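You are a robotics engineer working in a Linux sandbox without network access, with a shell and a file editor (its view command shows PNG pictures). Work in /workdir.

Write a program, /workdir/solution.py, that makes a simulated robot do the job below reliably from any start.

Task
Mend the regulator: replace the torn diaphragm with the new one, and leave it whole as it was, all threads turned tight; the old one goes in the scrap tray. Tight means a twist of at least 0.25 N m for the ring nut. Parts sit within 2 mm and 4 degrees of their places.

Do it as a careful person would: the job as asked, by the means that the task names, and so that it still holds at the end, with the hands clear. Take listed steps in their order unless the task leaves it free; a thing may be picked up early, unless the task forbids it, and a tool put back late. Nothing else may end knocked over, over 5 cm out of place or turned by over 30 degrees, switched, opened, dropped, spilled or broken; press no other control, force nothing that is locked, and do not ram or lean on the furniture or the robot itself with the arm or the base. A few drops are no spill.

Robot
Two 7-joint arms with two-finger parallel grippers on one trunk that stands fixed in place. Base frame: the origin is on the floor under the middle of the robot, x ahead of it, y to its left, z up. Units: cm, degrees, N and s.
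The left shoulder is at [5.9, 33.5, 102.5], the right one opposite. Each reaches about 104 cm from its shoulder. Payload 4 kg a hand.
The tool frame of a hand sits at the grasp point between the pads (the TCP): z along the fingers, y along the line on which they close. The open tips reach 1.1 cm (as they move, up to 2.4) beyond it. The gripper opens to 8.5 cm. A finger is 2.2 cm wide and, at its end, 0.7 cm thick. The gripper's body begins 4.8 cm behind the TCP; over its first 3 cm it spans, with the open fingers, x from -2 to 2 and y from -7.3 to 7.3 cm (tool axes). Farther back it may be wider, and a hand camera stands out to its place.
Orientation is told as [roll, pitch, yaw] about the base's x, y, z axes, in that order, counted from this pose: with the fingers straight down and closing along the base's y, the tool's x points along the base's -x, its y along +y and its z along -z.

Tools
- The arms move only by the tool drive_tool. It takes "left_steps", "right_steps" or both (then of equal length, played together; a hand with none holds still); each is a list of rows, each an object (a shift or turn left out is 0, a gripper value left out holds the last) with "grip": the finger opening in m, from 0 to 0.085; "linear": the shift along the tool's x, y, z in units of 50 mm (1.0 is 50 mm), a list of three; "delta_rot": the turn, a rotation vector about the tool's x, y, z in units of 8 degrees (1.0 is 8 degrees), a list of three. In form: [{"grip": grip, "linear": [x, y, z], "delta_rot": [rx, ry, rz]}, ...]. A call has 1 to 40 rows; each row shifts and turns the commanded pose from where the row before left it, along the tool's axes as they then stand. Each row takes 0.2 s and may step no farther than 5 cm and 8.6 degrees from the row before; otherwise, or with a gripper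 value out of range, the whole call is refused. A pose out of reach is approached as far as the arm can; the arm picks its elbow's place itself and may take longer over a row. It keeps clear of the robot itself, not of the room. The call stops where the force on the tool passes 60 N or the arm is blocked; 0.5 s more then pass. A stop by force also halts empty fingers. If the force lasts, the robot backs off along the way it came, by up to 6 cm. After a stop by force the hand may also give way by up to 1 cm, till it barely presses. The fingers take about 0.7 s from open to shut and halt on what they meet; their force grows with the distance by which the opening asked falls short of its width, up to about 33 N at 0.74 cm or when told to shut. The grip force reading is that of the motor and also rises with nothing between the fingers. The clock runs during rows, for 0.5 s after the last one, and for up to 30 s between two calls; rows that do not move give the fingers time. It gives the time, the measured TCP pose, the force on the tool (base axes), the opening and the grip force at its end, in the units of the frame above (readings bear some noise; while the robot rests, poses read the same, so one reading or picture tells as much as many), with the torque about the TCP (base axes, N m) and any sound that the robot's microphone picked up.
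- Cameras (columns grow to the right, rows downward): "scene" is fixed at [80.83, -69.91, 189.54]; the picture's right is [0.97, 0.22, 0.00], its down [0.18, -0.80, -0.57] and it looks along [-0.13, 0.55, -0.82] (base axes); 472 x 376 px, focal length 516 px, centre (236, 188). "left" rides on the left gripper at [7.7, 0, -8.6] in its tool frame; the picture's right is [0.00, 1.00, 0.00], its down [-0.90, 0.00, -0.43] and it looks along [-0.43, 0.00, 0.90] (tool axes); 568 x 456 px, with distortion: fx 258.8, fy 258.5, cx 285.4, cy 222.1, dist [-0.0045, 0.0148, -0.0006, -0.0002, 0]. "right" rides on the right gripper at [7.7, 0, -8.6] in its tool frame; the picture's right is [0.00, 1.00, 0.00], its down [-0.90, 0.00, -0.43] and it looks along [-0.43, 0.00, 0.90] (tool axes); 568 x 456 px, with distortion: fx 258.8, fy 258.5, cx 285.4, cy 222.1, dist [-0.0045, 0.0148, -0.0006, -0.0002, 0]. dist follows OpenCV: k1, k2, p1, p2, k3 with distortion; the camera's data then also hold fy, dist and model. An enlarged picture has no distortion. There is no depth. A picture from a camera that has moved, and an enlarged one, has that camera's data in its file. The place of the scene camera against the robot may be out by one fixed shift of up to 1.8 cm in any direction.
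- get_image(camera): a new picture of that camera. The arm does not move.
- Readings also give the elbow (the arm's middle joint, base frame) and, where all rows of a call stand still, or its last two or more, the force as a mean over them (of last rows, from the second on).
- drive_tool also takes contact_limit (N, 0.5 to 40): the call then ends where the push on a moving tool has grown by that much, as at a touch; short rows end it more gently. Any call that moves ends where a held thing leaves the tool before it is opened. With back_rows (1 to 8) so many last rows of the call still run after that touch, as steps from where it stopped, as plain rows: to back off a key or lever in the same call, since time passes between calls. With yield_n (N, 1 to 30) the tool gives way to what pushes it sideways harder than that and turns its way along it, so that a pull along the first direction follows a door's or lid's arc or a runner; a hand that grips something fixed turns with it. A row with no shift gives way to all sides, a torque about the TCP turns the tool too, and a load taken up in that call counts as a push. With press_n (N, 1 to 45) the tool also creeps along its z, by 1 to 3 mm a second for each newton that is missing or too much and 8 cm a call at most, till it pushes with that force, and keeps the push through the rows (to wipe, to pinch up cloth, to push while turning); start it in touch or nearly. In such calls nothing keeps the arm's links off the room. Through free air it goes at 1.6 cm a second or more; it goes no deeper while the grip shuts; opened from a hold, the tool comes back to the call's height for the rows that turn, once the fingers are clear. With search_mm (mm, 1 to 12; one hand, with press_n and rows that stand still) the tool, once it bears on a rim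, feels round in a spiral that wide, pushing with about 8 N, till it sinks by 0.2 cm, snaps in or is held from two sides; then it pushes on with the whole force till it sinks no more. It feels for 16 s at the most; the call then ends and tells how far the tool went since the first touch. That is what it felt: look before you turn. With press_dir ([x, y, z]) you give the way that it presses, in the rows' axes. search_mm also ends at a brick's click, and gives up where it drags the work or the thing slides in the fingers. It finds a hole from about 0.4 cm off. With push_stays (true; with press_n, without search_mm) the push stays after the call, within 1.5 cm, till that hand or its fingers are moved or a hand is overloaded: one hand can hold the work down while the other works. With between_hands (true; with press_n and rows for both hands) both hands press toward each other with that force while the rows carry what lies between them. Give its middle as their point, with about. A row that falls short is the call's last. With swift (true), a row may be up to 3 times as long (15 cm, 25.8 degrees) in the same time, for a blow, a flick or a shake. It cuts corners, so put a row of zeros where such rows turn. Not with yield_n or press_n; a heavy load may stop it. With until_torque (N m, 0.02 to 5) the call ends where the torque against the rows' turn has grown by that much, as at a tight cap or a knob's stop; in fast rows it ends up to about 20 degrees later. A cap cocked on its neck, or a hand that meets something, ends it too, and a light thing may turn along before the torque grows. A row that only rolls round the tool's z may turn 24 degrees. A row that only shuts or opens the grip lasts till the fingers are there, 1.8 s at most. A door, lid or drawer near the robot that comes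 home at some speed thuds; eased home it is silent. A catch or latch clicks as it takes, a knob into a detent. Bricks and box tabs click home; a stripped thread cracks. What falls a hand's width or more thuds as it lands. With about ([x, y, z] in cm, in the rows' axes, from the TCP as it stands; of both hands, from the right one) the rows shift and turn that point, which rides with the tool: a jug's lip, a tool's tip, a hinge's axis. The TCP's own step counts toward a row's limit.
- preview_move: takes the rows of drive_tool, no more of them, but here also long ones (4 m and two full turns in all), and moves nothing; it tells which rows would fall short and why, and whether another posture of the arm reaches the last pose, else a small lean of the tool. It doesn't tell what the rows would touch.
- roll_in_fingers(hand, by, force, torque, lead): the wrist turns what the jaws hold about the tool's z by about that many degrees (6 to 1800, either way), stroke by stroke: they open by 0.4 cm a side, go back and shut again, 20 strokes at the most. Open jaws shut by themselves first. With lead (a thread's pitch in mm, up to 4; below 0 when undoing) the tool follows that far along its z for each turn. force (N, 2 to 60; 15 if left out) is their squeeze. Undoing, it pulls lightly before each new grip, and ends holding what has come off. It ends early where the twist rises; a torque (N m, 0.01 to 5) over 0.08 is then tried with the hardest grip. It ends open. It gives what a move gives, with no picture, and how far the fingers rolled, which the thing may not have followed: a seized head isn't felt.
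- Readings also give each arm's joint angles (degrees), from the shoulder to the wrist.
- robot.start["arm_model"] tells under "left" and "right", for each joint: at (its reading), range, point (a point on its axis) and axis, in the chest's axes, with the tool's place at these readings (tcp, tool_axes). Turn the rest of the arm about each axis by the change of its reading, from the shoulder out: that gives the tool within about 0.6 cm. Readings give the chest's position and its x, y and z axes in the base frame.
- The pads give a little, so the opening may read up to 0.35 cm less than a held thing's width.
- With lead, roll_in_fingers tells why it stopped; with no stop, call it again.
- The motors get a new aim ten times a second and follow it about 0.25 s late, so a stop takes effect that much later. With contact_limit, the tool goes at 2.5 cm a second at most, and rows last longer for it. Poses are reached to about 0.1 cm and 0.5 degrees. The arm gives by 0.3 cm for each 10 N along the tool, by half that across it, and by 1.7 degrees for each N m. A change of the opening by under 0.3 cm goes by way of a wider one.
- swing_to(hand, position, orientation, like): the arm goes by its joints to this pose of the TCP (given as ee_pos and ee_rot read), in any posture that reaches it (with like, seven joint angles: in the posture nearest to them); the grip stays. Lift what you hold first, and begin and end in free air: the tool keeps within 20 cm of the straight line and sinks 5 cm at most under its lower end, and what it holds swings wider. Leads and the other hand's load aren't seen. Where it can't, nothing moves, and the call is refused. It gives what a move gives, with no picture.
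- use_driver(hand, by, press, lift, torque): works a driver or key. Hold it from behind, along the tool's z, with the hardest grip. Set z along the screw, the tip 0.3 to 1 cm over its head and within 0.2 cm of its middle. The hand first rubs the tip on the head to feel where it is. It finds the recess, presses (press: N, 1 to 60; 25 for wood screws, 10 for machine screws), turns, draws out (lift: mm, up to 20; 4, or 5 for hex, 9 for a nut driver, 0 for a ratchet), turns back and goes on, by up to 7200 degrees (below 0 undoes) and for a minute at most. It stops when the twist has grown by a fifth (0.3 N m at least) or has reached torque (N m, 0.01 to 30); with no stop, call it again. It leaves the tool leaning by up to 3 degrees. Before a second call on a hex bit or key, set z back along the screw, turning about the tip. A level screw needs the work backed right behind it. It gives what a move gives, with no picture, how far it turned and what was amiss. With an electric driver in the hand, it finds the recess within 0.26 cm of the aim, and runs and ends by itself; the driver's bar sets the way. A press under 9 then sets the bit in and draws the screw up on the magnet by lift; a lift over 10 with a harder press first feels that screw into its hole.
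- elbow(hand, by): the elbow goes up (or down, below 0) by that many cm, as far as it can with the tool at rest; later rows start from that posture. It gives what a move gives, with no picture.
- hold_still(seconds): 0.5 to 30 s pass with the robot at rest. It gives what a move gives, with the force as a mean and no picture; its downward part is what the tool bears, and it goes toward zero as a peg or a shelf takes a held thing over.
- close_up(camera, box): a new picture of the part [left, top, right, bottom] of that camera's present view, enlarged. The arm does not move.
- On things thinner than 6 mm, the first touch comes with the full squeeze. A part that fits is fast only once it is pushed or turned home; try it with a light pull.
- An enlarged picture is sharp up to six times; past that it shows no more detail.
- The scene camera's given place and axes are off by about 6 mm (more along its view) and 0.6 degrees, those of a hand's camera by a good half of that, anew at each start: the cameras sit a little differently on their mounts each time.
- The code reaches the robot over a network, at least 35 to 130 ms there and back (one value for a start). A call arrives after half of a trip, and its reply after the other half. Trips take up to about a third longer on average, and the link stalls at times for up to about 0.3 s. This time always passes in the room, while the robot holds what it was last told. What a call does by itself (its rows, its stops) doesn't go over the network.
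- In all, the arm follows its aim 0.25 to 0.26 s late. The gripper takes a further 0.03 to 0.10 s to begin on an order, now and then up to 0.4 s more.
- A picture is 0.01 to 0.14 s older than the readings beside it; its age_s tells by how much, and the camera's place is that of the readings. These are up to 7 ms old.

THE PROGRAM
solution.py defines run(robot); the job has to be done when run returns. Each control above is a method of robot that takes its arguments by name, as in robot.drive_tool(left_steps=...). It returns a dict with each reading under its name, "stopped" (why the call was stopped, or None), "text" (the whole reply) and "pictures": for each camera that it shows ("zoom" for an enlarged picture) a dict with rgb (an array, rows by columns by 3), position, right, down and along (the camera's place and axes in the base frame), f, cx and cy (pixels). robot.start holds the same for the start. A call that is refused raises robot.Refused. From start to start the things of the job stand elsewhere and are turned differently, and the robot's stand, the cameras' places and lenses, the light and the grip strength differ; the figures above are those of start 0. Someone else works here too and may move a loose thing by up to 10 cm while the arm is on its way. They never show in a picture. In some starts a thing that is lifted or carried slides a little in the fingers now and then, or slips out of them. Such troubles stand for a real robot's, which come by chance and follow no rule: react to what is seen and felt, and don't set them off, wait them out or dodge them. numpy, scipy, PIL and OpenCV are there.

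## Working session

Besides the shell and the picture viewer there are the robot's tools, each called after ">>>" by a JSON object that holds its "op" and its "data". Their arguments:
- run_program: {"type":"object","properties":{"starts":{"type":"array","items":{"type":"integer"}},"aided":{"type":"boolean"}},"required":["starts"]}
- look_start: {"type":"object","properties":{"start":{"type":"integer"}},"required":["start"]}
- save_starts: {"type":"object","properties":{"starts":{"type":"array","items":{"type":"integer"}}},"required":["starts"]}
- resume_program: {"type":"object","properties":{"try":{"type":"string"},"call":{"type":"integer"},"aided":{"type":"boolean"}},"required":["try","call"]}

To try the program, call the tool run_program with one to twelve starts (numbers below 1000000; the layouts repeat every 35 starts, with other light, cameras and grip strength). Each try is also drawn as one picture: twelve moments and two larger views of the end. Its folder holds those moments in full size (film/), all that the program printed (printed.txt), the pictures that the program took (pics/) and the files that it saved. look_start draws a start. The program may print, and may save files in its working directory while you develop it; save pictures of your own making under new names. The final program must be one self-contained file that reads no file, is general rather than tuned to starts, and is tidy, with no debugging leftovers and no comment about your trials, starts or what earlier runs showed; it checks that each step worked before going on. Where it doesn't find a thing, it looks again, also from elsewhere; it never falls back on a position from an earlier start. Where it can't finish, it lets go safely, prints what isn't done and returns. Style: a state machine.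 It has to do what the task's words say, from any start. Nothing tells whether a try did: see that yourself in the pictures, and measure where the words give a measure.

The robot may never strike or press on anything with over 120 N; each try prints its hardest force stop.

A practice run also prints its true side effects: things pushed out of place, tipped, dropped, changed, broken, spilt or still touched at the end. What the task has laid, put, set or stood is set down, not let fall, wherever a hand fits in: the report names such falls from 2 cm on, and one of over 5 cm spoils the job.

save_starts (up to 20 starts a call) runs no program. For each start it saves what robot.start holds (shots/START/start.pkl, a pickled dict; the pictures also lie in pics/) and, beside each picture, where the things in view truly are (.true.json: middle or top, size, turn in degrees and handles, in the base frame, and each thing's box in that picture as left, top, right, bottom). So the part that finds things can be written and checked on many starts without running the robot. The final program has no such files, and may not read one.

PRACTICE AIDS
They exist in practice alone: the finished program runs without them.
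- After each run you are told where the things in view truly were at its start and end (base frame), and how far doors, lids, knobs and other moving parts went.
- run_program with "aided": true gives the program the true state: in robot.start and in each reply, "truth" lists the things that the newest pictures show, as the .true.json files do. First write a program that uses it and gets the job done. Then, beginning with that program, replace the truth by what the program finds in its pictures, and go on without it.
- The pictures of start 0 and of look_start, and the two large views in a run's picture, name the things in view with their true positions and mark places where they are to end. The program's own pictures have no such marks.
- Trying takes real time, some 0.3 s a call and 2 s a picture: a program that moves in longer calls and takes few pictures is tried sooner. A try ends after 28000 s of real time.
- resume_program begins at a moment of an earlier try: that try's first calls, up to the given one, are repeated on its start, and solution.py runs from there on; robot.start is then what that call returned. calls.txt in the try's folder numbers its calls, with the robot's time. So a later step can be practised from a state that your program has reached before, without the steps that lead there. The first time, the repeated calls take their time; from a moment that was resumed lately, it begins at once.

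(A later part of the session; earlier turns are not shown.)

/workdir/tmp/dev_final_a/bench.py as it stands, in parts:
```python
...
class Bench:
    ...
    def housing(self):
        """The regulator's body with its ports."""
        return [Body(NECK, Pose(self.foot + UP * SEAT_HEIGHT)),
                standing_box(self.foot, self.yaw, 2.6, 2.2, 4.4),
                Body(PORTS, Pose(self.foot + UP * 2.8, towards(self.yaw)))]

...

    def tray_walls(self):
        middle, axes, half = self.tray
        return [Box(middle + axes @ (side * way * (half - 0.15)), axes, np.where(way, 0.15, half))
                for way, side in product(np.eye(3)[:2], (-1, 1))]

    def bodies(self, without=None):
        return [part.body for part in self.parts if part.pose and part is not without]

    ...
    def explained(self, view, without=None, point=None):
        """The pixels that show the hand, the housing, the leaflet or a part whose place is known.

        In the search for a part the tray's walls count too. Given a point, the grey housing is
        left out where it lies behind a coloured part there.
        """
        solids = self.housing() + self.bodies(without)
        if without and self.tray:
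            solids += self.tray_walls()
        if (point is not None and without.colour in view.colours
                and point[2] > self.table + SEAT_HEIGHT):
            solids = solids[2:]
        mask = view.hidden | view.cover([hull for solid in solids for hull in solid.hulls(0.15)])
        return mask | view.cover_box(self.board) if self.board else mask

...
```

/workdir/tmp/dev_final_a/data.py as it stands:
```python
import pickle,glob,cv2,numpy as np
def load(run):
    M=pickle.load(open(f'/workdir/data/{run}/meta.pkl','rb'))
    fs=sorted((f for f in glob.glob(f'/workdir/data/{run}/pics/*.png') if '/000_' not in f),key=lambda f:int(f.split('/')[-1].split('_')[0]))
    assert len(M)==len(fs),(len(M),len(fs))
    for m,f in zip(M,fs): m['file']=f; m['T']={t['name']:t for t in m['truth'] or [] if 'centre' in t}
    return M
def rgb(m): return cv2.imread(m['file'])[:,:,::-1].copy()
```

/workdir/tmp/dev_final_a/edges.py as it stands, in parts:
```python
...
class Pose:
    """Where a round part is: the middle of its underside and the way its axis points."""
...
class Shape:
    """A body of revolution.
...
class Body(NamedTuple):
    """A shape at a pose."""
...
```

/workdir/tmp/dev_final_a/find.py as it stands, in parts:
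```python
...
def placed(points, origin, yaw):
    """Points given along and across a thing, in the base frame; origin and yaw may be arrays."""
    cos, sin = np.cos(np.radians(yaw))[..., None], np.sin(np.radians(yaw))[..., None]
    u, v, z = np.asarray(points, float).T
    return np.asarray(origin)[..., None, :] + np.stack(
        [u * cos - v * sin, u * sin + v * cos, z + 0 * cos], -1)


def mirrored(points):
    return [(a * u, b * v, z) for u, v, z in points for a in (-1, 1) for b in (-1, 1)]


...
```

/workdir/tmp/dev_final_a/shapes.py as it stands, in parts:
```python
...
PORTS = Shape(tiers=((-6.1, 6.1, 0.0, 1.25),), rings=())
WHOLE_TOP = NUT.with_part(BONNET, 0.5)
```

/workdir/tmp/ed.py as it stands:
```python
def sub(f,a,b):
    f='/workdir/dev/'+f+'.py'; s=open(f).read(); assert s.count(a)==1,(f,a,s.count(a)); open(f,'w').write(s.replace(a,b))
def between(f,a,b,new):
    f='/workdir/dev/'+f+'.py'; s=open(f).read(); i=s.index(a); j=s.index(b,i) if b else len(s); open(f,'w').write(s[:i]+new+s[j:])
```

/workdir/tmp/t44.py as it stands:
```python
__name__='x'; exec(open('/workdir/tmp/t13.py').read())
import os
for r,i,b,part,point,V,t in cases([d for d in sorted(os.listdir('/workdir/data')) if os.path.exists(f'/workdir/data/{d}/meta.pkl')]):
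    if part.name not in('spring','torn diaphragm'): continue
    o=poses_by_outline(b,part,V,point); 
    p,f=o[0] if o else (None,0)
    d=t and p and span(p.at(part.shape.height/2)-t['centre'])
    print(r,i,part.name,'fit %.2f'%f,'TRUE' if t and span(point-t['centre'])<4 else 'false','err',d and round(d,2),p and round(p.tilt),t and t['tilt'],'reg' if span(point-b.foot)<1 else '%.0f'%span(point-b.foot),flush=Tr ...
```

```bash
cd /workdir && cat dev/edges.py dev/find.py
```

```text
# ---------------------------------------------------------------- round parts in pictures

MOUNT_PLAY = 0.3  # cm and degrees by which a camera may sit off its given place
ANY, WARMER, COOLER, LIGHTER, DARKER = (0, 0), (0, 1), (0, -1), (1, 0), (-1, 0)


@dataclass
class Pose:
    """Where a round part is: the middle of its underside and the way its axis points."""
    base: np.ndarray
    axis: np.ndarray = field(default_factory=UP.copy)

    @property
    def tilt(self):
        return angle(self.axis, UP)

    @property
    def frame(self):
        return turned(swing(UP, self.axis + [1e-9, 0.0, 0.0]))

    def at(self, height):
        return self.base + height * self.axis

    def seen_from(self, point, axes):
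        """This pose in the frame of a tool."""
        return Pose((self.base - point) @ axes, self.axis @ axes)

    def carried_to(self, point, axes):
        """This pose, given in the frame of a tool, in the base frame."""
        return Pose(point + axes @ self.base, axes @ self.axis)


@dataclass(frozen=True)
class Shape:
    """A body of revolution.

    tiers: (bottom, top, inner radius, outer radius) of the solid that hides edges.
    rings: (radius, height, rounding, cue) of the circles that show as edges. The cue tells how
    the inner side differs from the outer one.
    walls: (radius, bottom, top, cue) of the cylinders whose flanks show.
    """
    tiers: tuple
    rings: tuple
    walls: tuple = ()

    @property
    def height(self):
        return max(tier[1] for tier in self.tiers)

    @property
    def radius(self):
        return max(tier[3] for tier in self.tiers)

    def with_part(self, other, height):
        """This shape with another one standing `height` above its underside."""
        return Shape(
            self.tiers + tuple((a + height, b + height, i, o) for a, b, i, o in other.tiers),
            self.rings + tuple((r, z + height, t, cue) for r, z, t, cue in other.rings),
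            self.walls + tuple((r, a + height, b + height, cue) for r, a, b, cue in other.walls))

    def contour(self, pose, eye):
        """Points on all edges as seen from `eye`, their outward normals and their cues."""
        side = unit(np.cross(pose.axis, eye - pose.base))
        front = np.cross(side, pose.axis)
        points, normals, cues = [], [], []
        for radius, height, rounding, cue in self.rings:
            turn = np.linspace(0, 2 * np.pi, 24 + int(24 * radius), endpoint=False)[:, None]
            out = front * np.cos(turn) + side * np.sin(turn)
            ring = pose.at(height) + radius * out
            normal = unit(np.cross(np.cross(pose.axis, out), ring - eye))
            normal *= np.sign(np.sum(normal * out, 1, keepdims=True))
            points.append(ring + rounding * normal)
            normals.append(normal)
            cues += [cue] * len(ring)
        for radius, bottom, top, cue in self.walls:
            cosine = min(radius / max(front @ (eye - pose.base), 1e-6), 1.0)
            heights = np.linspace(bottom, top, 12)[:, None]
            for sign in (-1, 1):
                out = front * cosine + side * sign * np.sqrt(1 - cosine ** 2)
                points.append(pose.at(heights) + radius * out)
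                normals.append(np.tile(out, (12, 1)))
                cues += [cue] * 12
        return np.vstack(points), np.vstack(normals), np.array(cues)

    def hides(self, pose, points, eye):
        """Which of the points lie behind the body."""
        path = (points[:, None] - pose.base
                + unit(eye - points)[:, None] * np.geomspace(0.08, 7.0, 45)[:, None])
        height = path @ pose.axis
        radius = np.linalg.norm(path - height[..., None] * pose.axis, axis=2)
        return np.any([(height > bottom) & (height < top) & (radius > inner) & (radius < outer)
                       for bottom, top, inner, outer in self.tiers], (0, 2))


class Body(NamedTuple):
    """A shape at a pose."""
    shape: Shape
    pose: Pose

    def hulls(self, grow=0.0):
        turn = np.linspace(0, 2 * np.pi, 16, endpoint=False)
        circle = np.column_stack([np.cos(turn), np.sin(turn)]) @ self.pose.frame[:, :2].T
        return [np.vstack([self.pose.at(height) + (outer + grow) * circle
                           for height in (bottom - grow, top + grow)])
                for bottom, top, _, outer in self.shape.tiers]

    @property
    def lowest(self):
        return np.vstack(self.hulls())[:, 2].min()

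    def distance(self, points):
        height = (points - self.pose.base) @ self.pose.axis
        radius = np.linalg.norm(points - self.pose.at(height[..., None]), axis=-1)
        return np.min([outside([np.maximum(bottom - height, height - top),
                                np.maximum(radius - outer, (inner or -outer) - radius)])
                       for bottom, top, inner, outer in self.shape.tiers], 0)


class Box(NamedTuple):
    """A box: its middle, its axes and half its sizes."""
    middle: np.ndarray
    axes: np.ndarray
    half: np.ndarray

    def hulls(self, grow=0.0):
        return [self.middle + (block(*[(-1, 1)] * 3) * (self.half + grow)) @ self.axes.T]

    def distance(self, points):
        return outside(np.moveaxis(np.abs((points - self.middle) @ self.axes) - self.half, -1, 0))


def outside(excess):
    """The distance from a solid, given how far points lie beyond each of its bounds."""
    return np.linalg.norm(np.maximum(excess, 0.0), axis=0) + np.minimum(np.max(excess, 0), 0.0)


def standing_box(foot, yaw, half_length, half_width, height):
    half = np.array([half_length, half_width, height / 2])
    return Box(foot + UP * height / 2, turned(UP * yaw), half)


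def edge_strength(change, cues):
    """How much a change of tones along the outward normal looks like the edge that is sought."""
    return np.where(cues.any(-1), -np.sum(cues * change, -1), np.linalg.norm(change, axis=-1))


class Tracer:
    """Follows the visible edges of a shape in one view."""

    def __init__(self, view, shape, pose, others):
        self.view, self.shape = view, shape
        points, normals, cues = shape.contour(pose, view.position)
        self.pixels = view.project(points)
        self.seen = view.shows(self.pixels, 4)
        if (view.position - pose.base) @ pose.axis > 0:  # the underside's edges don't show
            self.seen &= (points - pose.base) @ pose.axis > 0.0
        for body, place in [(shape, pose), *others]:
            self.seen &= ~body.hides(place, points, view.position)
        self.normals = unit(view.project(points + 0.01 * normals) - self.pixels)[self.seen]
        self.pixels, self.cues = self.pixels[self.seen], cues[self.seen, None]
        self.scale = view.scale(pose.at(shape.height / 2))

    def travel(self, pose):
        """How far the edges move outward (cm) if the shape goes to this pose."""
        points = self.shape.contour(pose, self.view.position)[0][self.seen]
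        return np.sum((self.view.project(points) - self.pixels) * self.normals, 1) / self.scale

    def fits(self, shifts, step):
        """How well the edges fit at each of these shifts in the picture, `step` pixels apart."""
        tones = cv2.GaussianBlur(self.view.tones, (0, 0), 0.6 * step)
        pixels, normals = self.pixels[:, None] + shifts, step * self.normals[:, None]
        change = (self.view.lookup(tones, pixels + normals)
                  - self.view.lookup(tones, pixels - normals))
        return np.tanh(edge_strength(change, self.cues) / 0.12).sum(0)

    def best_shift(self, reach):
        """The edges' outward travel (cm) for the shift in the picture that fits them best."""
        step = max(0.04, reach / 18) * self.scale
        steps = np.arange(-reach * self.scale, reach * self.scale + step, step)
        shifts = np.stack(np.meshgrid(steps, steps), -1).reshape(-1, 2)
        return self.normals @ shifts[self.fits(shifts, step).argmax()] / self.scale

    def match(self, reach):
        """For each point the outward distance (cm) to the nearest good edge, and its weight."""
        count = max(int(reach * self.scale), 3) + 2
        steps = np.arange(-count, count + 1.0)
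        line = self.pixels[:, None] + steps[:, None] * self.normals[:, None]
        tones = cv2.remap(self.view.tones, line.astype(np.float32), None, cv2.INTER_LINEAR,
                          borderMode=cv2.BORDER_REPLICATE)
        strength = edge_strength(tones[:, 2:] - tones[:, :-2], self.cues)
        before, middle, after = strength[:, :-2], strength[:, 1:-1], strength[:, 2:]
        worth = np.tanh(middle / 0.06) * ((middle > before) & (middle >= after) & (middle > 0.015))
        best = np.arange(len(line)), (worth * np.exp(-(steps[2:-2] / count) ** 2)).argmax(1)
        bend = np.minimum(before[best] - 2 * middle[best] + after[best], -1e-9)
        fine = np.clip(0.5 * (before[best] - after[best]) / bend, -0.5, 0.5)
        return (steps[2:-2][best[1]] + fine) / self.scale, worth[best]


def fit_shape(views, shape, guess, shifts, turns=(), others=(), mount=None):
    """Fit a shape to the edges in the views; gives its pose and the share of edges that agree.

    `shifts` (cm) and `turns` (degrees) are vectors: each a way in which the pose may differ from
    the guess, as long as the difference that is to be expected. If `mount` is given, the camera's
    place on the hand is fitted as well and written into it.
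    """
    shifts, turns = np.reshape(shifts, (-1, 3)), np.reshape(turns, (-1, 3))
    half, cut = shape.height / 2, [len(shifts), len(shifts) + len(turns)]

    def pose_of(x):
        shift, turn, play = np.split(x, cut)
        if mount is not None:
            mount[:] = MOUNT_PLAY * play
            for view in views:
                view.remount(mount)
        axis = turned(turn @ turns) @ guess.axis
        return Pose(guess.at(half) + shift @ shifts - half * axis, axis)

    x = np.zeros(cut[1] + (0 if mount is None else 6))
    widest = 2.0 * np.linalg.norm(shifts, axis=1).max() + (0.0 if mount is None else 0.6)
    for stage, reach in enumerate((widest, 0.25, 0.18, 0.13, 0.1, 0.07, 0.07, 0.07)):
        tracers = [Tracer(view, shape, pose_of(x), others) for view in views]
        tracers = [tracer for tracer in tracers if len(tracer.pixels) >= 20]
        if not tracers:
            return guess, 0.0
        if stage == 0:
            offset = np.concatenate([tracer.best_shift(reach) for tracer in tracers])
            worth, noise = np.ones_like(offset), 0.3
        else:
            offset, worth = np.hstack([tracer.match(reach) for tracer in tracers])
            noise = reach / 3
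        nudged = (pose_of(x + 0.01 * way) for way in np.eye(len(x)))
        slope = np.column_stack([np.concatenate([tracer.travel(pose) for tracer in tracers]) / 0.01
                                 for pose in nudged])
        step = np.zeros_like(x)
        for _ in range(6):
            weight = 0.3 * worth / (noise ** 2 + (offset - slope @ step) ** 2)
            step = np.linalg.solve(slope.T @ (slope * weight[:, None]) + np.eye(len(x)),
                                   slope.T @ (weight * offset) - x)
        x += step
    return pose_of(x), float(np.mean((np.abs(offset - slope @ step) < 0.035) & (worth > 0)))


# ---------------------------------------------------------------- finding things

TABLE_HEIGHTS = (56.0, 94.0)  # the range that is searched
WORK_RADIUS = 125.0
TRAY_HALF, TRAY_HEIGHT, TRAY_FLOOR = (5.95, 4.95), 2.5, 0.4
BOARD_LENGTH, BOARD_HEIGHT = 42.0, 27.0


def placed(points, origin, yaw):
    """Points given along and across a thing, in the base frame; origin and yaw may be arrays."""
    cos, sin = np.cos(np.radians(yaw))[..., None], np.sin(np.radians(yaw))[..., None]
    u, v, z = np.asarray(points, float).T
    return np.asarray(origin)[..., None, :] + np.stack(
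        [u * cos - v * sin, u * sin + v * cos, z + 0 * cos], -1)


def mirrored(points):
    return [(a * u, b * v, z) for u, v, z in points for a in (-1, 1) for b in (-1, 1)]


BRASS_POINTS = mirrored([(1.5, 1.5, 6.8), (0.7, 0.7, 8.0), (0.7, 0.7, 9.5), (5.2, 0.4, 2.8)])
PLATE_POINTS = mirrored([(4.0, 3.1, 0.6), (2.0, 3.4, 0.6), (5.8, 1.7, 0.6)])
BARE_POINTS = mirrored([(8.0, 3.0, 0.0), (6.5, 5.0, 0.0), (3.5, 5.0, 0.0)])


def find_regulator(views):
    """The foot of the regulator and how well it fits (up to 1).

    A print of it has the right colours too, but not the right depth, in two views least of all.
    """
    paints = [[cv2.GaussianBlur((view.colours[name] & ~view.hidden).astype(np.float32), (0, 0), 1.5)
               for name in ("brass", "blue")] for view in views]

    def score(guesses):
        total, count = 0.0, 0.0
        for view, (brass, blue) in zip(views, paints):
            top, plate, bare = (view.project(placed(points, guesses[:, :3], guesses[:, 3]))
                                for points in (BRASS_POINTS, PLATE_POINTS, BARE_POINTS))
            seen = np.mean(view.shows(top), 1) > 0.7
            fit = (view.lookup(brass, top).mean(1) + view.lookup(blue + 0.3 * brass, plate).mean(1)
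                   - view.lookup(blue + brass, bare).mean(1)) / 2
            total, count = total + seen * fit, count + seen
        return total / np.maximum(count, min(len(views), 2))

    seeds = []
    for view, (brass, blue) in zip(views, paints):
        pixels = np.argwhere((brass > 0.8) & (cv2.dilate(blue, np.ones((31, 31))) > 0.6))[:, ::-1]
        pixels = pixels[::len(pixels) // 120 + 1]
        for height in np.arange(*TABLE_HEIGHTS, 2.0):
            feet = view.on_level(pixels, height + 7.0) - 7.0 * UP
            seeds += [np.column_stack([feet, np.full(len(feet), yaw)]) for yaw in range(0, 180, 20)]
    seeds = np.vstack(seeds)
    seeds = seeds[np.hypot(seeds[:, 0], seeds[:, 1]) < WORK_RADIUS]
    if not len(seeds):
        return np.zeros(3), 0.0
    scores = np.concatenate([score(part) for part in np.array_split(seeds, len(seeds) // 4000 + 1)])
    best, noise = seeds[np.argsort(-scores)[:200]], np.random.default_rng(0)
    for spread in np.geomspace(1.0, 0.1, 10):
        tries = np.vstack([best] + [best + spread * noise.normal(size=best.shape) * [1, 1, 1.5, 8]
                                    for _ in range(12)])
        best = tries[np.argsort(-score(tries))[:100]]
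    return best[0, :3], float(score(best[:1])[0])


def blobs(view, mask, height, smallest, largest):
    """The patches of a mask with an area in this range (cm^2), as points on a level."""
    count, labels, stats, centres = cv2.connectedComponentsWithStats(mask.astype(np.uint8))
    found = []
    for label in range(1, count):
        centre = view.on_level(centres[label], height)
        area = stats[label, cv2.CC_STAT_AREA] / view.scale(centre) ** 2
        if smallest < area < largest and span(centre) < WORK_RADIUS:
            found.append(view.on_level(np.argwhere(labels == label)[:, ::-1], height))
    return found


def outline_box(points):
    """Centre, length, width and bearing of the smallest level rectangle round the points."""
    (x, y), (length, width), yaw = cv2.minAreaRect(points[:, :2].astype(np.float32))
    if length < width:
        length, width, yaw = width, length, yaw + 90.0
    return np.array([x, y, points[0, 2]]), length, width, yaw


def plate_bearing(views, foot):
    """Which way the regulator's blue plate runs."""
    points = np.vstack([view.on_level(np.argwhere(view.colours["blue"] & ~view.hidden)[:, ::-1],
                                      foot[2] + 0.6) for view in views]) - foot
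    points = points[np.hypot(points[:, 0], points[:, 1]) < 8.5]
    return float(max(np.arange(0.0, 180.0, 0.5), key=lambda yaw: np.sum(np.clip(
        (np.array([6.5, 3.8]) - np.abs(points @ turned(UP * yaw))[:, :2]).min(1), -1.0, 0.3))))


def slot_bearing(view, head):
    """Which way the slot in a screw's head runs: a dark line with a sharp edge on either side."""
    cells = block(np.linspace(-0.45, 0.45, 19), np.arange(-0.36, 0.37, 0.02), (0.0,))
    tones = view.lookup(view.tones[..., 0], view.project(placed(cells, head, np.arange(180.0))))
    slopes = np.diff(tones.reshape(180, 19, -1).mean(1))
    sharpness = (slopes[:, 8:] - slopes[:, :-8]).max(1)
    return float(gaussian_filter1d(sharpness, 2.0, mode="wrap").argmax())


class Overlap:
    """Tells how well the outline of some convex bodies covers a mask near a point (0 to 1)."""

    def __init__(self, view, mask, unknown, point, radius):
        self.view = view
        self.open = ~unknown & view.cover([point + block(*[(-radius, radius)] * 2, (0.0,))])
        self.mask = mask & self.open

    def __call__(self, hulls):
        cover = self.view.cover(hulls) & self.open
        return np.count_nonzero(cover & self.mask) / max(np.count_nonzero(cover | self.mask), 1)


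def climb(score, steps):
    """The offsets with the best score, searched in shrinking steps."""
    best = np.zeros(len(steps))
    top = score(best)
    for size in (1.0, 0.5, 0.25, 0.125):
        better = True
        while better:
            better = False
            for step in size * np.vstack([np.diag(steps), -np.diag(steps)]):
                value = score(best + step)
                if value > top + 1e-4:
                    best, top, better = best + step, value, True
    return best, top


def find_tray(view, table, unknown):
    """How well the scrap tray shows (0 to 1), and the box that it fills."""
    found = [(0.0, None)]
    for points in blobs(view, view.colours["red"] & ~unknown, table + TRAY_HEIGHT / 2, 45, 260):
        centre, _, _, yaw = outline_box(points)
        foot = flat(centre) + UP * table
        overlap = Overlap(view, view.colours["red"], unknown, centre, 11.0)
        for turn in (yaw, yaw + 90.0):
            def box(x, foot=foot, turn=turn):
                return standing_box(foot + flat(x), turn + x[2], *TRAY_HALF, TRAY_HEIGHT)
            best, fit = climb(lambda x: overlap(box(x).hulls()), [1.0, 1.0, 6.0])
            found.append((fit, box(best)))
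    return max(found, key=lambda item: item[0])


def raised_points(views, table):
    """Points over the table, from details that show in two of the views."""
    sift, matcher = cv2.SIFT_create(contrastThreshold=0.02), cv2.BFMatcher()
    details = [(view, *sift.detectAndCompute(view.rgb, (~view.hidden).astype(np.uint8)))
               for view in views]
    points = [np.zeros((0, 3))]
    for (one, spots1, looks1), (two, spots2, looks2) in combinations(details, 2):
        if min(len(spots1), len(spots2)) < 5:
            continue
        pairs = [best for best, second in matcher.knnMatch(looks1, looks2, 2)
                 if best.distance < 0.85 * second.distance]
        if not pairs:
            continue
        ray1 = one.ray([spots1[pair.queryIdx].pt for pair in pairs])
        ray2 = two.ray([spots2[pair.trainIdx].pt for pair in pairs])
        normal, apart = np.cross(ray1, ray2), two.position - one.position
        sine = np.linalg.norm(normal, axis=1) + 1e-9
        depth = np.sum(np.cross(apart, ray2) * normal, 1) / sine ** 2
        good = (sine > 0.12) & (np.abs(normal @ apart) / sine < 0.25) & (depth > 10) & (depth < 80)
        points.append((one.position + depth[:, None] * ray1)[good])
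    points = np.vstack(points)
    return points[(points[:, 2] > table + 1.5) & (points[:, 2] < table + 40.0)]


def board_ends(views, foot, along, slope, first, last):
    """How far the leaflet may reach either way from a point at its foot, to judge by its print."""
    steps = np.arange(min(first, last - BOARD_LENGTH), max(last, first + BOARD_LENGTH), 0.5)
    cells = foot + steps[:, None, None] * along + np.arange(2.0, 12.0, 0.5)[:, None] * slope
    votes = 0
    for view in views:
        pixels = view.project(cells)
        coloured = view.lookup(view.colours["brass"] | view.colours["blue"], pixels)
        votes += view.shows(pixels) * np.where(coloured, 1, -1)
    printed, blank = steps[np.sum(votes > 0, 1) >= 3], steps[np.sum(votes < 0, 1) >= 12]
    first, last = printed.min(initial=first), printed.max(initial=last)
    unseen = max(BOARD_LENGTH - (last - first), 1.5)
    margins = [min(unseen, 6.0) if np.sum(np.abs(blank - beyond) < 4.0) > 13 else unseen
               for beyond in (first - 4.5, last + 4.5)]
    return np.array([first - margins[0], last + margins[1]])


def find_board(views, regulator):
    """A box round the leaflet that stands by the work, or None."""
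    table = regulator[2]
    points = raised_points(views, table)
    points = points[np.linalg.norm((points - regulator)[:, :2], axis=1) > 9.0]
    if len(points) < 12:
        return None
    trios = points[np.random.default_rng(0).integers(len(points), size=(1500, 3))]
    normals = unit(np.cross(trios[:, 1] - trios[:, 0], trios[:, 2] - trios[:, 0]))
    near = np.abs(np.einsum("tpk,tk->tp", points - trios[:, :1], normals)) < 0.6
    near &= ((np.abs(normals[:, 2]) < 0.7) & (np.linalg.norm(normals, axis=1) > 0.5))[:, None]
    face = points[near[near.sum(1).argmax()]]
    if len(face) < 12:
        return None
    middle = face.mean(0)
    normal = np.linalg.svd(face - middle, full_matrices=False)[2][2]
    normal *= np.sign(normal @ (regulator - middle))
    along = unit(np.cross(UP, normal))
    slope = np.cross(normal, along)
    foot = middle + slope * (table - middle[2]) / slope[2]
    ends = board_ends(views, foot, along, slope, *np.percentile((face - foot) @ along, [2, 98]))
    top = max(np.percentile(face[:, 2], 98) + 3.0 - table, BOARD_HEIGHT)
    heights = np.array([-1.0, top]) / slope[2]
    return Box(foot + ends.mean() * along + heights.mean() * slope - 6.0 * normal,
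               np.column_stack([along, slope, normal]),
               np.array([np.ptp(ends) / 2, np.ptp(heights) / 2, 6.0]))


class TableMap:
    """A grid over the table round the regulator: where it is bare, and where it ends."""

    STEP, COUNT = 0.5, 181

    def __init__(self, views, foot):
        steps = self.STEP * (np.arange(self.COUNT) - self.COUNT // 2)
        self.points = foot + np.stack(np.meshgrid(steps, steps, [0.0], indexing="ij"), -1)[:, :, 0]
        near = np.linalg.norm(self.points - foot, axis=2) < 13.0
        seen, bare = np.zeros(near.shape), np.zeros(near.shape)
        for view in views:
            pixels = view.project(self.points)
            shown = view.shows(pixels)
            smooth = cv2.erode((view.colours["grey"] & ~view.busy).astype(np.uint8), None)
            plain = shown & (view.lookup(smooth, pixels) > 0)
            light = view.lookup(view.rgb, pixels).mean(2)
            if np.any(plain & near):
                plain &= light > 0.75 * np.median(light[plain & near])
                labels = cv2.connectedComponents(plain.astype(np.uint8), connectivity=4)[1]
                bare += labels == np.bincount(labels[plain & near]).argmax()
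                seen += shown
        sure = np.argwhere((bare > 0.75 * seen) | near)[:, ::-1].astype(np.int32)
        top = cv2.fillConvexPoly(np.zeros(near.shape, np.uint8), cv2.convexHull(sure), 1)
        self.bare_radius, self.to_edge = (
            self.STEP * cv2.distanceTransform(np.pad(mask, 1), cv2.DIST_L2, 5)[1:-1, 1:-1]
            for mask in (top * (bare > 0), top))

    def at(self, grid, points):
        """The values of a grid at these points; nought outside it."""
        index = np.rint((points - self.points[0, 0])[..., :2] / self.STEP) + 1
        return np.pad(grid, 1)[tuple(np.moveaxis(index.clip(0, self.COUNT + 1).astype(int), -1, 0))]

    def holds(self, points):
        return self.at(self.to_edge, points) > 0

    def block(self, point, radius):
        """Note that something stands here."""
        apart = np.linalg.norm((self.points - point)[..., :2], axis=2)
        self.bare_radius = np.minimum(self.bare_radius, np.maximum(apart - radius, 0.0))
```

```bash
cd /workdir/tmp && cat > e.py <<'EOF'
from ed import *
sub('shapes','WHOLE_TOP =','BOLT = Shape(tiers=((0.5, 1.0, 0.0, 0.6),), rings=())\nWHOLE_TOP =')
sub('bench','''    def tray_walls(self):''','''    def bolts(self):
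        places = placed(mirrored([(5.38, 2.68, 0.0)]), self.foot, np.array(self.yaw))
        return [Body(BOLT, Pose(place)) for place in places]

    def tray_walls(self):''')
sub('bench','''        solids = self.housing() + self.bodies(without)
        if without and self.tray:''','''        solids = self.housing() + self.bolts() + self.bodies(without)
        if without and self.tray:''')
EOF
python3 e.py && cd .. && export OMP_NUM_THREADS=1 && python3 tmp/t42.py && cat dev/tv.py | head -70
```

```text
Pose(base=array([61.3 , 16.72, 74.05]), axis=array([0., 0., 1.])) 0.44878957169459965
[60.01 12.4  74.5 ]
[(array([60.04, 12.34, 74.99]), 90, np.float64(0.8)), (array([60.04, 12.34, 74.99]), 90, np.float64(0.8)), (array([60.04, 12.39, 74.98]), 90, np.float64(0.8)), (array([60.04, 12.39, 74.98]), 90, np.float64(0.8)), (array([59.99, 12.39, 74.62]), 129, np.float64(0.76)), (array([60.09, 12.39, 74.47]), 52, np.float64(0.76)), (array([60.09, 12.39, 74.77]), 84, np.float64(0.76)), (array([59.74, 12.39, 75.8 ]), 0, np.float64(0.56))]
import sys; sys.path.insert(0,'/workdir'); sys.path.insert(0,'/workdir/dev')
from data import *; from mont import mont
for _f in ['motion','camera','edges','shapes']+globals().get('MORE',[]): exec(compile(open(f'/workdir/dev/{_f}.py').read(),_f,'exec'))
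np.set_printoptions(precision=2,suppress=True,linewidth=200)
def hand(m):
    if m['cam']=='scene': return None
    n=m['now']; s=m['cam']
    return np.array(n[s+'_ee_pos']),Rotation.from_euler('xyz',n[s+'_ee_rot'],degrees=True).as_matrix()@np.diag([-1.,1,-1]),n[s+'_finger_gap']
CAMAX=np.column_stack([[0,1,0],[-.9032,0,-.4293],[-.4293,0,.9032]])
def view(m,mount=np.zeros(6)):
    pic=dict(m['pic'],rgb=rgb(m)); h=hand(m)
    if h is not None:
        A=h[1]@CAMAX; pic.update(position=h[0]+h[1]@[7.68,0,-8.6],right=A[:,0],down=A[:,1],along=A[:,2])
    return View(pic,mount,h)
def draw(v,items,others=(),crop=None,text=''):
    im=v.rgb[:,:,::-1].copy()
    cs,_=cv2.findContours(v.hidden.astype(np.uint8),cv2.RETR_LIST,cv2.CHAIN_APPROX_NONE); cv2.drawContours(im,cs,-1,(255,0,255),1)
    for sh,p in items:
        t=Tracer(v,sh,p,others)
        if len(t.pixels)==0: continue
        o,w=t.match(.07)
        for q,a,b in zip(t.pixels,o,w): cv2.circle(im,tuple(np.rint(q*8).astype(int)),9,(0,255,0) if b>0 and abs(a)<.035 else (255,0,0),-1,cv2.LINE_AA,3)
    if crop:
        c=np.rint(v.project(items[0][1].at(items[0][0].height/2))).astype(int); c=np.clip(c,crop,v.size-crop); im=im[c[1]-crop:c[1]+crop,c[0]-crop:c[0]+crop].copy()
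    cv2.putText(im,text,(3,14),0,.45,(0,0,255),1)
    return im
RUNS=['018_start0','022_start1','022_start3','022_start5','022_start12','022_start14','022_start17','023_start2','023_start15']
def calib(M,show=None,use=None):
    V=[view(m) for m in M if m['tag']=='calibz']; t=[m['T']['bonnet'] for m in M if 'bonnet' in m['T']][0]; top=np.array([*t['centre'][:2],79.4])
    if use: V=[V[i] for i in use]
    mo=np.zeros(6); p,q=fit_shape(V,WHOLE_TOP,Pose(top+[.2,-.2,.2]),.3*np.eye(3),mount=mo)
    if show is not None: show+=[draw(v,[(WHOLE_TOP,p)]) for v in V][:7]
    return mo,p.base+UP*5.2,q
def exact(c):
    if c[1]>40: return np.array([round(c[0]),44.,0])
    v=round((c[0]+c[1])/2**.5); return np.array([v+42,v-42,0])/2**.5
def truepose(t): return Pose(np.array([*t['centre'][:2],t['foot_top_z'][0]],float))
def mounts():
    f='/workdir/tmp/mounts.pkl'
    try: return pickle.load(open(f,'rb'))
    except Exception: pass
    D={r:calib(load(r))[:2] for r in RUNS}; pickle.dump(D,open(f,'wb')); return D
XY=np.eye(3)[:2]
SH={'ring nut':NUT,'bonnet':BONNET,'spring':SPRING,'diaphragm':DISC,'torn diaphragm':TORN}
def items(kinds,names):
    D=mounts(); out=[]
    for r in RUNS:
        M=load(r); cam=[m['cam'] for m in M if m['tag']=='calibz'][0]
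        for m in M:
            for n in names:
                if m['cam']==cam and 'zoom' in m['file'] and any(m['tag'].startswith(k+' '+n) for k in kinds) and n in m['T']: out.append((r,m,n,D[r][0]))
    return out
def sheet(ims,cols,out='/workdir/tmp/a.png'):
    h=max(i.shape[0] for i in ims); w=max(i.shape[1] for i in ims)
    S=np.zeros((h*-(-len(ims)//cols),w*cols,3),np.uint8)
    for k,i in enumerate(ims): S[k//cols*h:k//cols*h+i.shape[0],k%cols*w:k%cols*w+i.shape[1]]=i
    cv2.imwrite(out,S)
def bench_of(m):
    b=Bench(); d=m['bench']; b.foot,b.yaw=d['foot'],d['yaw']; b.tray=d['tray'] and Box(*d['tray']); b.board=d['board'] and Box(*d['board'])
    for p in b.parts: p.pose=d['poses'][p.name] and Pose(*d['poses'][p.name])
    b.stack=[p for n in d['stack'] for p in b.parts if p.name==n]
    return b
def survey_views(M):
    k=[i for i,m in enumerate(M) if not m['tag'].startswith('SURVEY')][0]
    return [view(m,M[k]['mount']) for m in M[:k] if m['cam']!='scene' and 'zoom' not in m['file']],bench_of(M[k])
```

View /workdir/tmp/a.png

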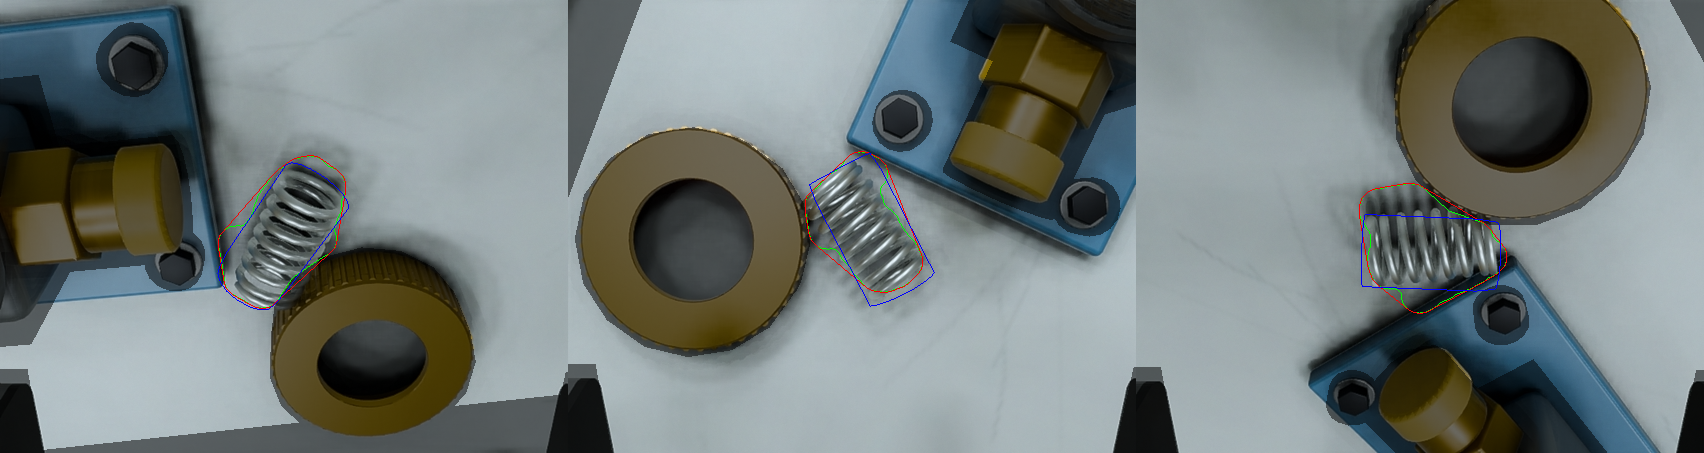

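```bash
cd /workdir && export OMP_NUM_THREADS=1 && time python3 tmp/t44.py > tmp/t44_after.txt; diff tmp/t44_before.txt tmp/t44_after.txt
```

```text
10c10
< 032_start15 47 spring fit 0.48 false err 11.86 9 90 9
---
> 032_start15 47 spring fit 0.92 false err 0.24 90 90 9
13c13
< 032_start15 70 spring fit 0.40 false err None 164 None 11
---
> 032_start15 70 spring fit 0.00 false err None None None 11
16,18c16,18
< 033_start1 21 spring fit 0.05 TRUE err 5.29 0 20 reg
< 033_start1 26 spring fit 0.34 false err 3.43 0 38 6
< 033_start1 41 spring fit 0.44 false err 6.38 13 38 7
---
> 033_start1 21 spring fit 0.00 TRUE err None None 20 reg
> 033_start1 26 spring fit 0.00 false err None None 38 6
> 033_start1 41 spring fit 0.00 false err None None 38 7
20,21c20,21
< 033_start1 47 spring fit 0.05 TRUE err 5.29 0 38 reg
< 033_start1 64 spring fit 0.45 false err 6.35 13 38 7
---
> 033_start1 47 spring fit 0.00 TRUE err None None 38 reg
> 033_start1 64 spring fit 0.00 false err None None 38 7
24c24
< 033_start1 87 spring fit 0.43 false err 6.41 13 38 7
---
> 033_start1 87 spring fit 0.00 false err None None 38 7
26,29c26,29
< 034_start42 45 spring fit 0.00 TRUE err 4.57 0 0 reg
< 035_start12 64 spring fit 0.58 TRUE err 7.69 18 0 reg
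< 035_start14 46 spring fit 0.46 TRUE err 8.42 158 0 reg
< 035_start14 50 torn diaphragm fit 0.55 TRUE err 4.98 84 0 reg
---
> 034_start42 45 spring fit 0.00 TRUE err None None 0 reg
> 035_start12 64 spring fit 0.00 TRUE err None None 0 reg
> 035_start14 46 spring fit 0.00 TRUE err None None 0 reg
> 035_start14 50 torn diaphragm fit 0.00 TRUE err None None 0 reg
36c36
< 037_start3 58 torn diaphragm fit 0.38 TRUE err 5.62 84 0 reg
---
> 037_start3 58 torn diaphragm fit 0.00 TRUE err None None 0 reg
39c39
< 038_start73 53 spring fit 0.51 false err None 11 None 10
---
> 038_start73 53 spring fit 0.00 false err None None None 10
43c43
< 038_start73 79 spring fit 0.52 false err None 12 None 10
---
> 038_start73 79 spring fit 0.00 false err None None None 10
47c47
< 038_start73 105 spring fit 0.52 false err None 11 None 10
---
> 038_start73 105 spring fit 0.00 false err None None None 10
50c50
< 043_start0 38 spring fit 0.00 false err None 0 None reg
---
> 043_start0 38 spring fit 0.00 false err None None None reg
55c55
< 043_start1 24 spring fit 0.05 false err None 0 None reg
---
> 043_start1 24 spring fit 0.00 false err None None None reg
58c58
< 043_start6 34 spring fit 0.42 false err None 162 None reg
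---
> 043_start6 34 spring fit 0.00 false err None None None reg
69c69
< 043_start7 34 spring fit 0.05 false err None 0 None reg
---
> 043_start7 34 spring fit 0.00 false err None None None reg
71c71
< 043_start7 60 torn diaphragm fit 0.00 TRUE err 2.85 0 0 reg
---
> 043_start7 60 torn diaphragm fit 0.00 TRUE err None None 0 reg
78c78
< 047_start118 71 spring fit 0.13 TRUE err 0.98 67 0 reg
---
> 047_start118 71 spring fit 0.00 TRUE err None None 0 reg
real	1m12.262s
user	1m8.906s
sys	0m3.455s
```

```bash
cd /workdir && cat data/052_start2041/printed.txt; cat tmp/t41.py; ls data/052_start2041/pics | grep png | tr '\n' ' '; echo; sed -n 1,400p data/052_start2041/calls.txt | cut -c1-110 | head -30; wc -l data/052_start2041/calls.txt
```

```text
FIT: the ring nut is not in the fingers
LAY_ASIDE: the ring nut is not in the fingers
LAY_ASIDE: the ring nut is not in the fingers
LAY_ASIDE: something is in the way of the ring nut
The regulator is mended.
import sys,glob,cv2,numpy as np
d,a,b=sys.argv[1],int(sys.argv[2]),int(sys.argv[3]); t=[]; N=8
root='runs' if glob.glob(f'/workdir/runs/{d}/pics/*.png') else 'data'
for f in sorted(glob.glob(f'/workdir/{root}/{d}/pics/*.png')):
    n=int(f.split('/')[-1].split('_')[0])
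    if a<=n<=b:
        im=cv2.resize(cv2.imread(f),(190,152),interpolation=cv2.INTER_AREA); cv2.putText(im,f.split('/')[-1][:-4],(2,12),0,.45,(0,0,255),1); t.append(im)
while len(t)%N: t.append(np.zeros_like(t[0]))
cv2.imwrite('/workdir/tmp/'+(sys.argv[4] if len(sys.argv)>4 else 'a')+'.png',np.vstack([np.hstack(t[i:i+N]) for i in range(0,len(t),N)]))
000_left.png 000_right.png 000_scene.png 001_scene.png 006_left.png 008_left.png 012_zoom.png 013_left.png 016_zoom.png 021_zoom.png 022_left.png 026_zoom.png 029_zoom.png 033_zoom.png 034_left.png 038_zoom.png 045_right.png 047_right.png 051_zoom.png 052_right.png 056_zoom.png 059_zoom.png 060_right.png 064_zoom.png 067_zoom.png 071_zoom.png 072_right.png 076_zoom.png 080_zoom.png 084_zoom.png 087_zoom.png 094_zoom.png 147_zoom.png 163_zoom.png 178_zoom.png 191_right.png 199_zoom.png 202_zoom.png 207_zoom.png 211_zoom.png 219_zoom.png 224_zoom.png 241_zoom.png 244_zoom.png 248_zoom.png 253_zoom.png 260_zoom.png 263_zoom.png 266_zoom.png 269_zoom.png 274_zoom.png 282_zoom.png 285_zoom.png 289_zoom.png 292_left.png 294_left.png 298_zoom.png 301_zoom.png 304_zoom.png 322_right.png 324_right.png 327_zoom.png 330_zoom.png 333_zoom.png 339_left.png 341_left.png 344_zoom.png 347_zoom.png 351_zoom.png 366_left.png 368_left.png 371_zoom.png 374_zoom.png 377_zoom.png 392_left.png 394_left.png 398_zoom.png 401_zoom.png 404_zoom.png 418_left.png 420_left.png 423_zoom.png 426_zoom.png 429_zoom.png 444_left.png 446_left.png 449_zoom.png 452_zoom.png 455_zoom.png 468_left.png 470_left.png 473_zoom.png 476_zoom.png 479_zoom.png 498_left.png 500_left.png 503_zoom.png 506_zoom.png 509_zoom.png 513_zoom.png 516_zoom.png 519_zoom.png 522_zoom.png 525_zoom.png 528_zoom.png 532_zoom.png 536_zoom.png 544_zoom.png 578_zoom.png 582_left.png 583_zoom.png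 
1 0.1 s get_image
2 1.3 s drive_tool
3 4.1 s drive_tool
4 9.0 s drive_tool
5 9.1 s get_image
6 11.1 s drive_tool
7 11.2 s get_image
8 13.9 s drive_tool
9 15.7 s drive_tool
10 15.8 s close_up
11 15.9 s get_image
12 18.6 s drive_tool
13 19.6 s drive_tool
14 19.7 s close_up
15 22.2 s drive_tool
16 24.7 s drive_tool
17 25.5 s drive_tool
18 25.6 s close_up
19 25.7 s get_image
20 29.7 s drive_tool
21 31.1 s drive_tool
22 31.3 s close_up
23 32.1 s drive_tool
24 34.5 s drive_tool
25 34.6 s close_up
26 35.9 s drive_tool
27 38.3 s drive_tool
28 38.4 s close_up
29 38.5 s get_image
30 40.5 s drive_tool
531 data/052_start2041/calls.txt
```

```bash
cd /workdir && python3 tmp/t41.py 052_start2041 282 536
```

```text
(no output)
```

View /workdir/tmp/a.png

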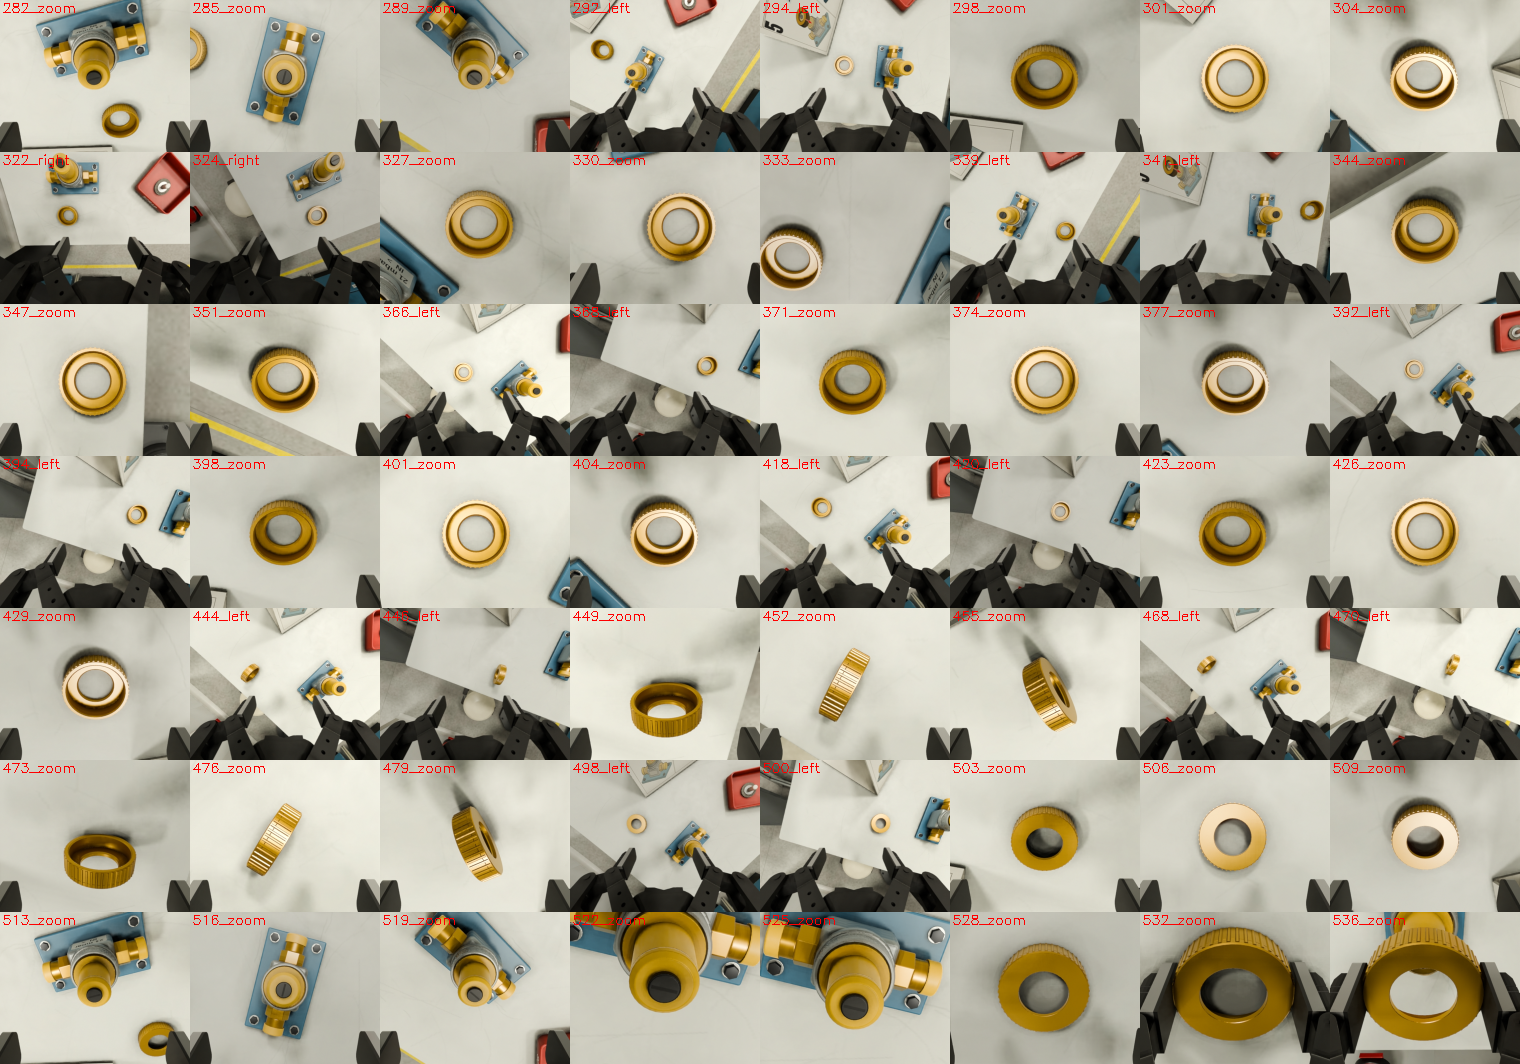

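>>> {"op": "save_starts", "data": {"starts": [2041]}}

```text
shots/2041: start.pkl, pics/000_scene.true.json, pics/000_right.true.json, pics/000_left.true.json
```

```bash
cd /workdir && ls shots | tr '\n' ' '; cat tmp/plan.py; grep -l "SABOTAGE ring nut over" data/*/log.txt data/*/printed.txt 2>/dev/null; sed -n 280,440p data/052_start2041/calls.txt | tr '\n' ';' | cut -c1-3000
```

```text
0 1 10 11 12 13 14 15 16 17 18 19 2 2041 3 4 5 6 7 8 9 
PLANS={16: [('bonnet', 'tilt', 60), ('bonnet', 'wall', ('board', 2.3, (3,)))], 1: [('bonnet', 'tilt', 60), ('bonnet', 'grips', (2,))], 12: [('bonnet', 'tilt', 60), ('bonnet', 'wall', ('board', 2.6, (2,)))], 14: [('ring nut', 'off', 1.2), ('bonnet', 'tilt', 60), ('bonnet', 'wall', ('tray', 2.5, (3,)))], 0: [('ring nut', 'tilt', 85), ('ring nut', 'over', 170)], 15: [('ring nut', 'tilt', 85), ('ring nut', 'grips', (1,))], 3: [('spring', 'tilt', 60), ('spring', 'wall', ('board', 1.6, (3,)))], 17: [('bonnet', 'off', 1.0), ('spring', 'off', 1.2)]}
STARTS={16: [42.99, 16.31, 112.34], 1: [43.86, 61.12, 104.5], 12: [42.15, 18.33, 109.35], 14: [39.35, 48.8, 111.52], 0: [42.53, 17.48, 107.47], 15: [38.12, 49.78, 111.48], 3: [49.05, 23.43, 104.42], 17: [41.66, 19.46, 113.08]}
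STOP=True
data/037_start0/log.txt
280 489.2 s drive_tool;281 489.3 s get_image;282 491.9 s drive_tool;283 492.0 s get_image;284 496.5 s drive_tool;285 497.3 s drive_tool;286 497.4 s close_up;287 501.2 s drive_tool;288 502.5 s drive_tool;289 502.6 s close_up;290 503.8 s drive_tool;291 507.6 s drive_tool;292 507.7 s close_up;293 512.5 s drive_tool;294 515.6 s drive_tool;295 520.3 s drive_tool;296 522.3 s drive_tool;297 522.4 s get_image;298 525.1 s drive_tool;299 525.2 s get_image;300 529.4 s drive_tool;301 530.2 s drive_tool;302 530.3 s close_up;303 534.1 s drive_tool;304 535.0 s drive_tool;305 535.1 s close_up;306 535.9 s drive_tool;307 539.7 s drive_tool;308 539.8 s close_up;309 550.1 s drive_tool;310 550.9 s drive_tool;311 551.9 s drive_tool;312 553.7 s drive_tool;313 555.5 s drive_tool;314 557.0 s drive_tool;315 564.1 s drive_tool;316 564.9 s drive_tool;317 567.3 s drive_tool;318 568.3 s drive_tool;319 569.6 s drive_tool;320 570.7 s drive_tool;321 574.7 s drive_tool;322 574.8 s get_image;323 576.8 s drive_tool;324 576.9 s get_image;325 581.2 s drive_tool;326 582.0 s drive_tool;327 582.1 s close_up;328 586.0 s drive_tool;329 586.8 s drive_tool;330 586.9 s close_up;331 587.8 s drive_tool;332 591.6 s drive_tool;333 591.7 s close_up;334 598.7 s drive_tool;335 599.6 s drive_tool;336 600.7 s drive_tool;337 602.5 s drive_tool;338 604.0 s drive_tool;339 605.6 s drive_tool;340 611.6 s drive_tool;341 612.4 s drive_tool;342 614.8 s drive_tool;343 616.6 s drive_tool;344 618.0 s drive_tool;345 619.2 s drive_tool;346 623.1 s drive_tool;347 623.2 s get_image;348 625.3 s drive_tool;349 625.4 s get_image;350 629.6 s drive_tool;351 630.4 s drive_tool;352 630.5 s close_up;353 631.6 s drive_tool;354 635.4 s drive_tool;355 635.5 s close_up;356 639.4 s drive_tool;357 640.4 s drive_tool;358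 640.5 s close_up;359 648.2 s drive_tool;360 649.0 s drive_tool;361 650.1 s drive_tool;362 651.9 s drive_tool;363 653.4 s drive_tool;364 654.9 s drive_tool;365 658.0 s drive_tool;366 659.4 s drive_tool;367 660.8 s drive_tool;368 662.0 s drive_tool;369 663.3 s drive_tool;370 665.9 s drive_tool;371 666.0 s get_image;372 667.8 s drive_tool;373 667.9 s get_image;374 671.7 s drive_tool;375 672.7 s drive_tool;376 672.8 s close_up;377 676.6 s drive_tool;378 677.5 s drive_tool;379 677.6 s close_up;380 678.4 s drive_tool;381 682.3 s drive_tool;382 682.4 s close_up;383 688.2 s drive_tool;384 689.0 s drive_tool;385 690.0 s drive_tool;386 691.8 s drive_tool;387 693.5 s drive_tool;388 695.1 s drive_tool;389 698.5 s drive_tool;390 699.3 s drive_tool;391 701.6 s drive_tool;392 702.6 s drive_tool;393 703.9 s drive_tool;394 705.6 s drive_tool;395 708.0 s drive_tool;396 708.1 s get_image;397 710.2 s drive_tool;398 710.3 s get_image;399 714.0 s drive_tool;400 715.0 s drive_tool;401 715.1 s close_up;402 719.0 s drive_tool;403 719.8 s drive_tool;404 719.9 s close_up;405 720.7 s drive_tool;406 724.7 s drive_tool;407 724.8 s close_up;408 730.0 s drive_tool;409 730.8 s drive_tool;410 731.8 s drive_tool;411 733.6 s drive_tool;412 735.4 s 
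```

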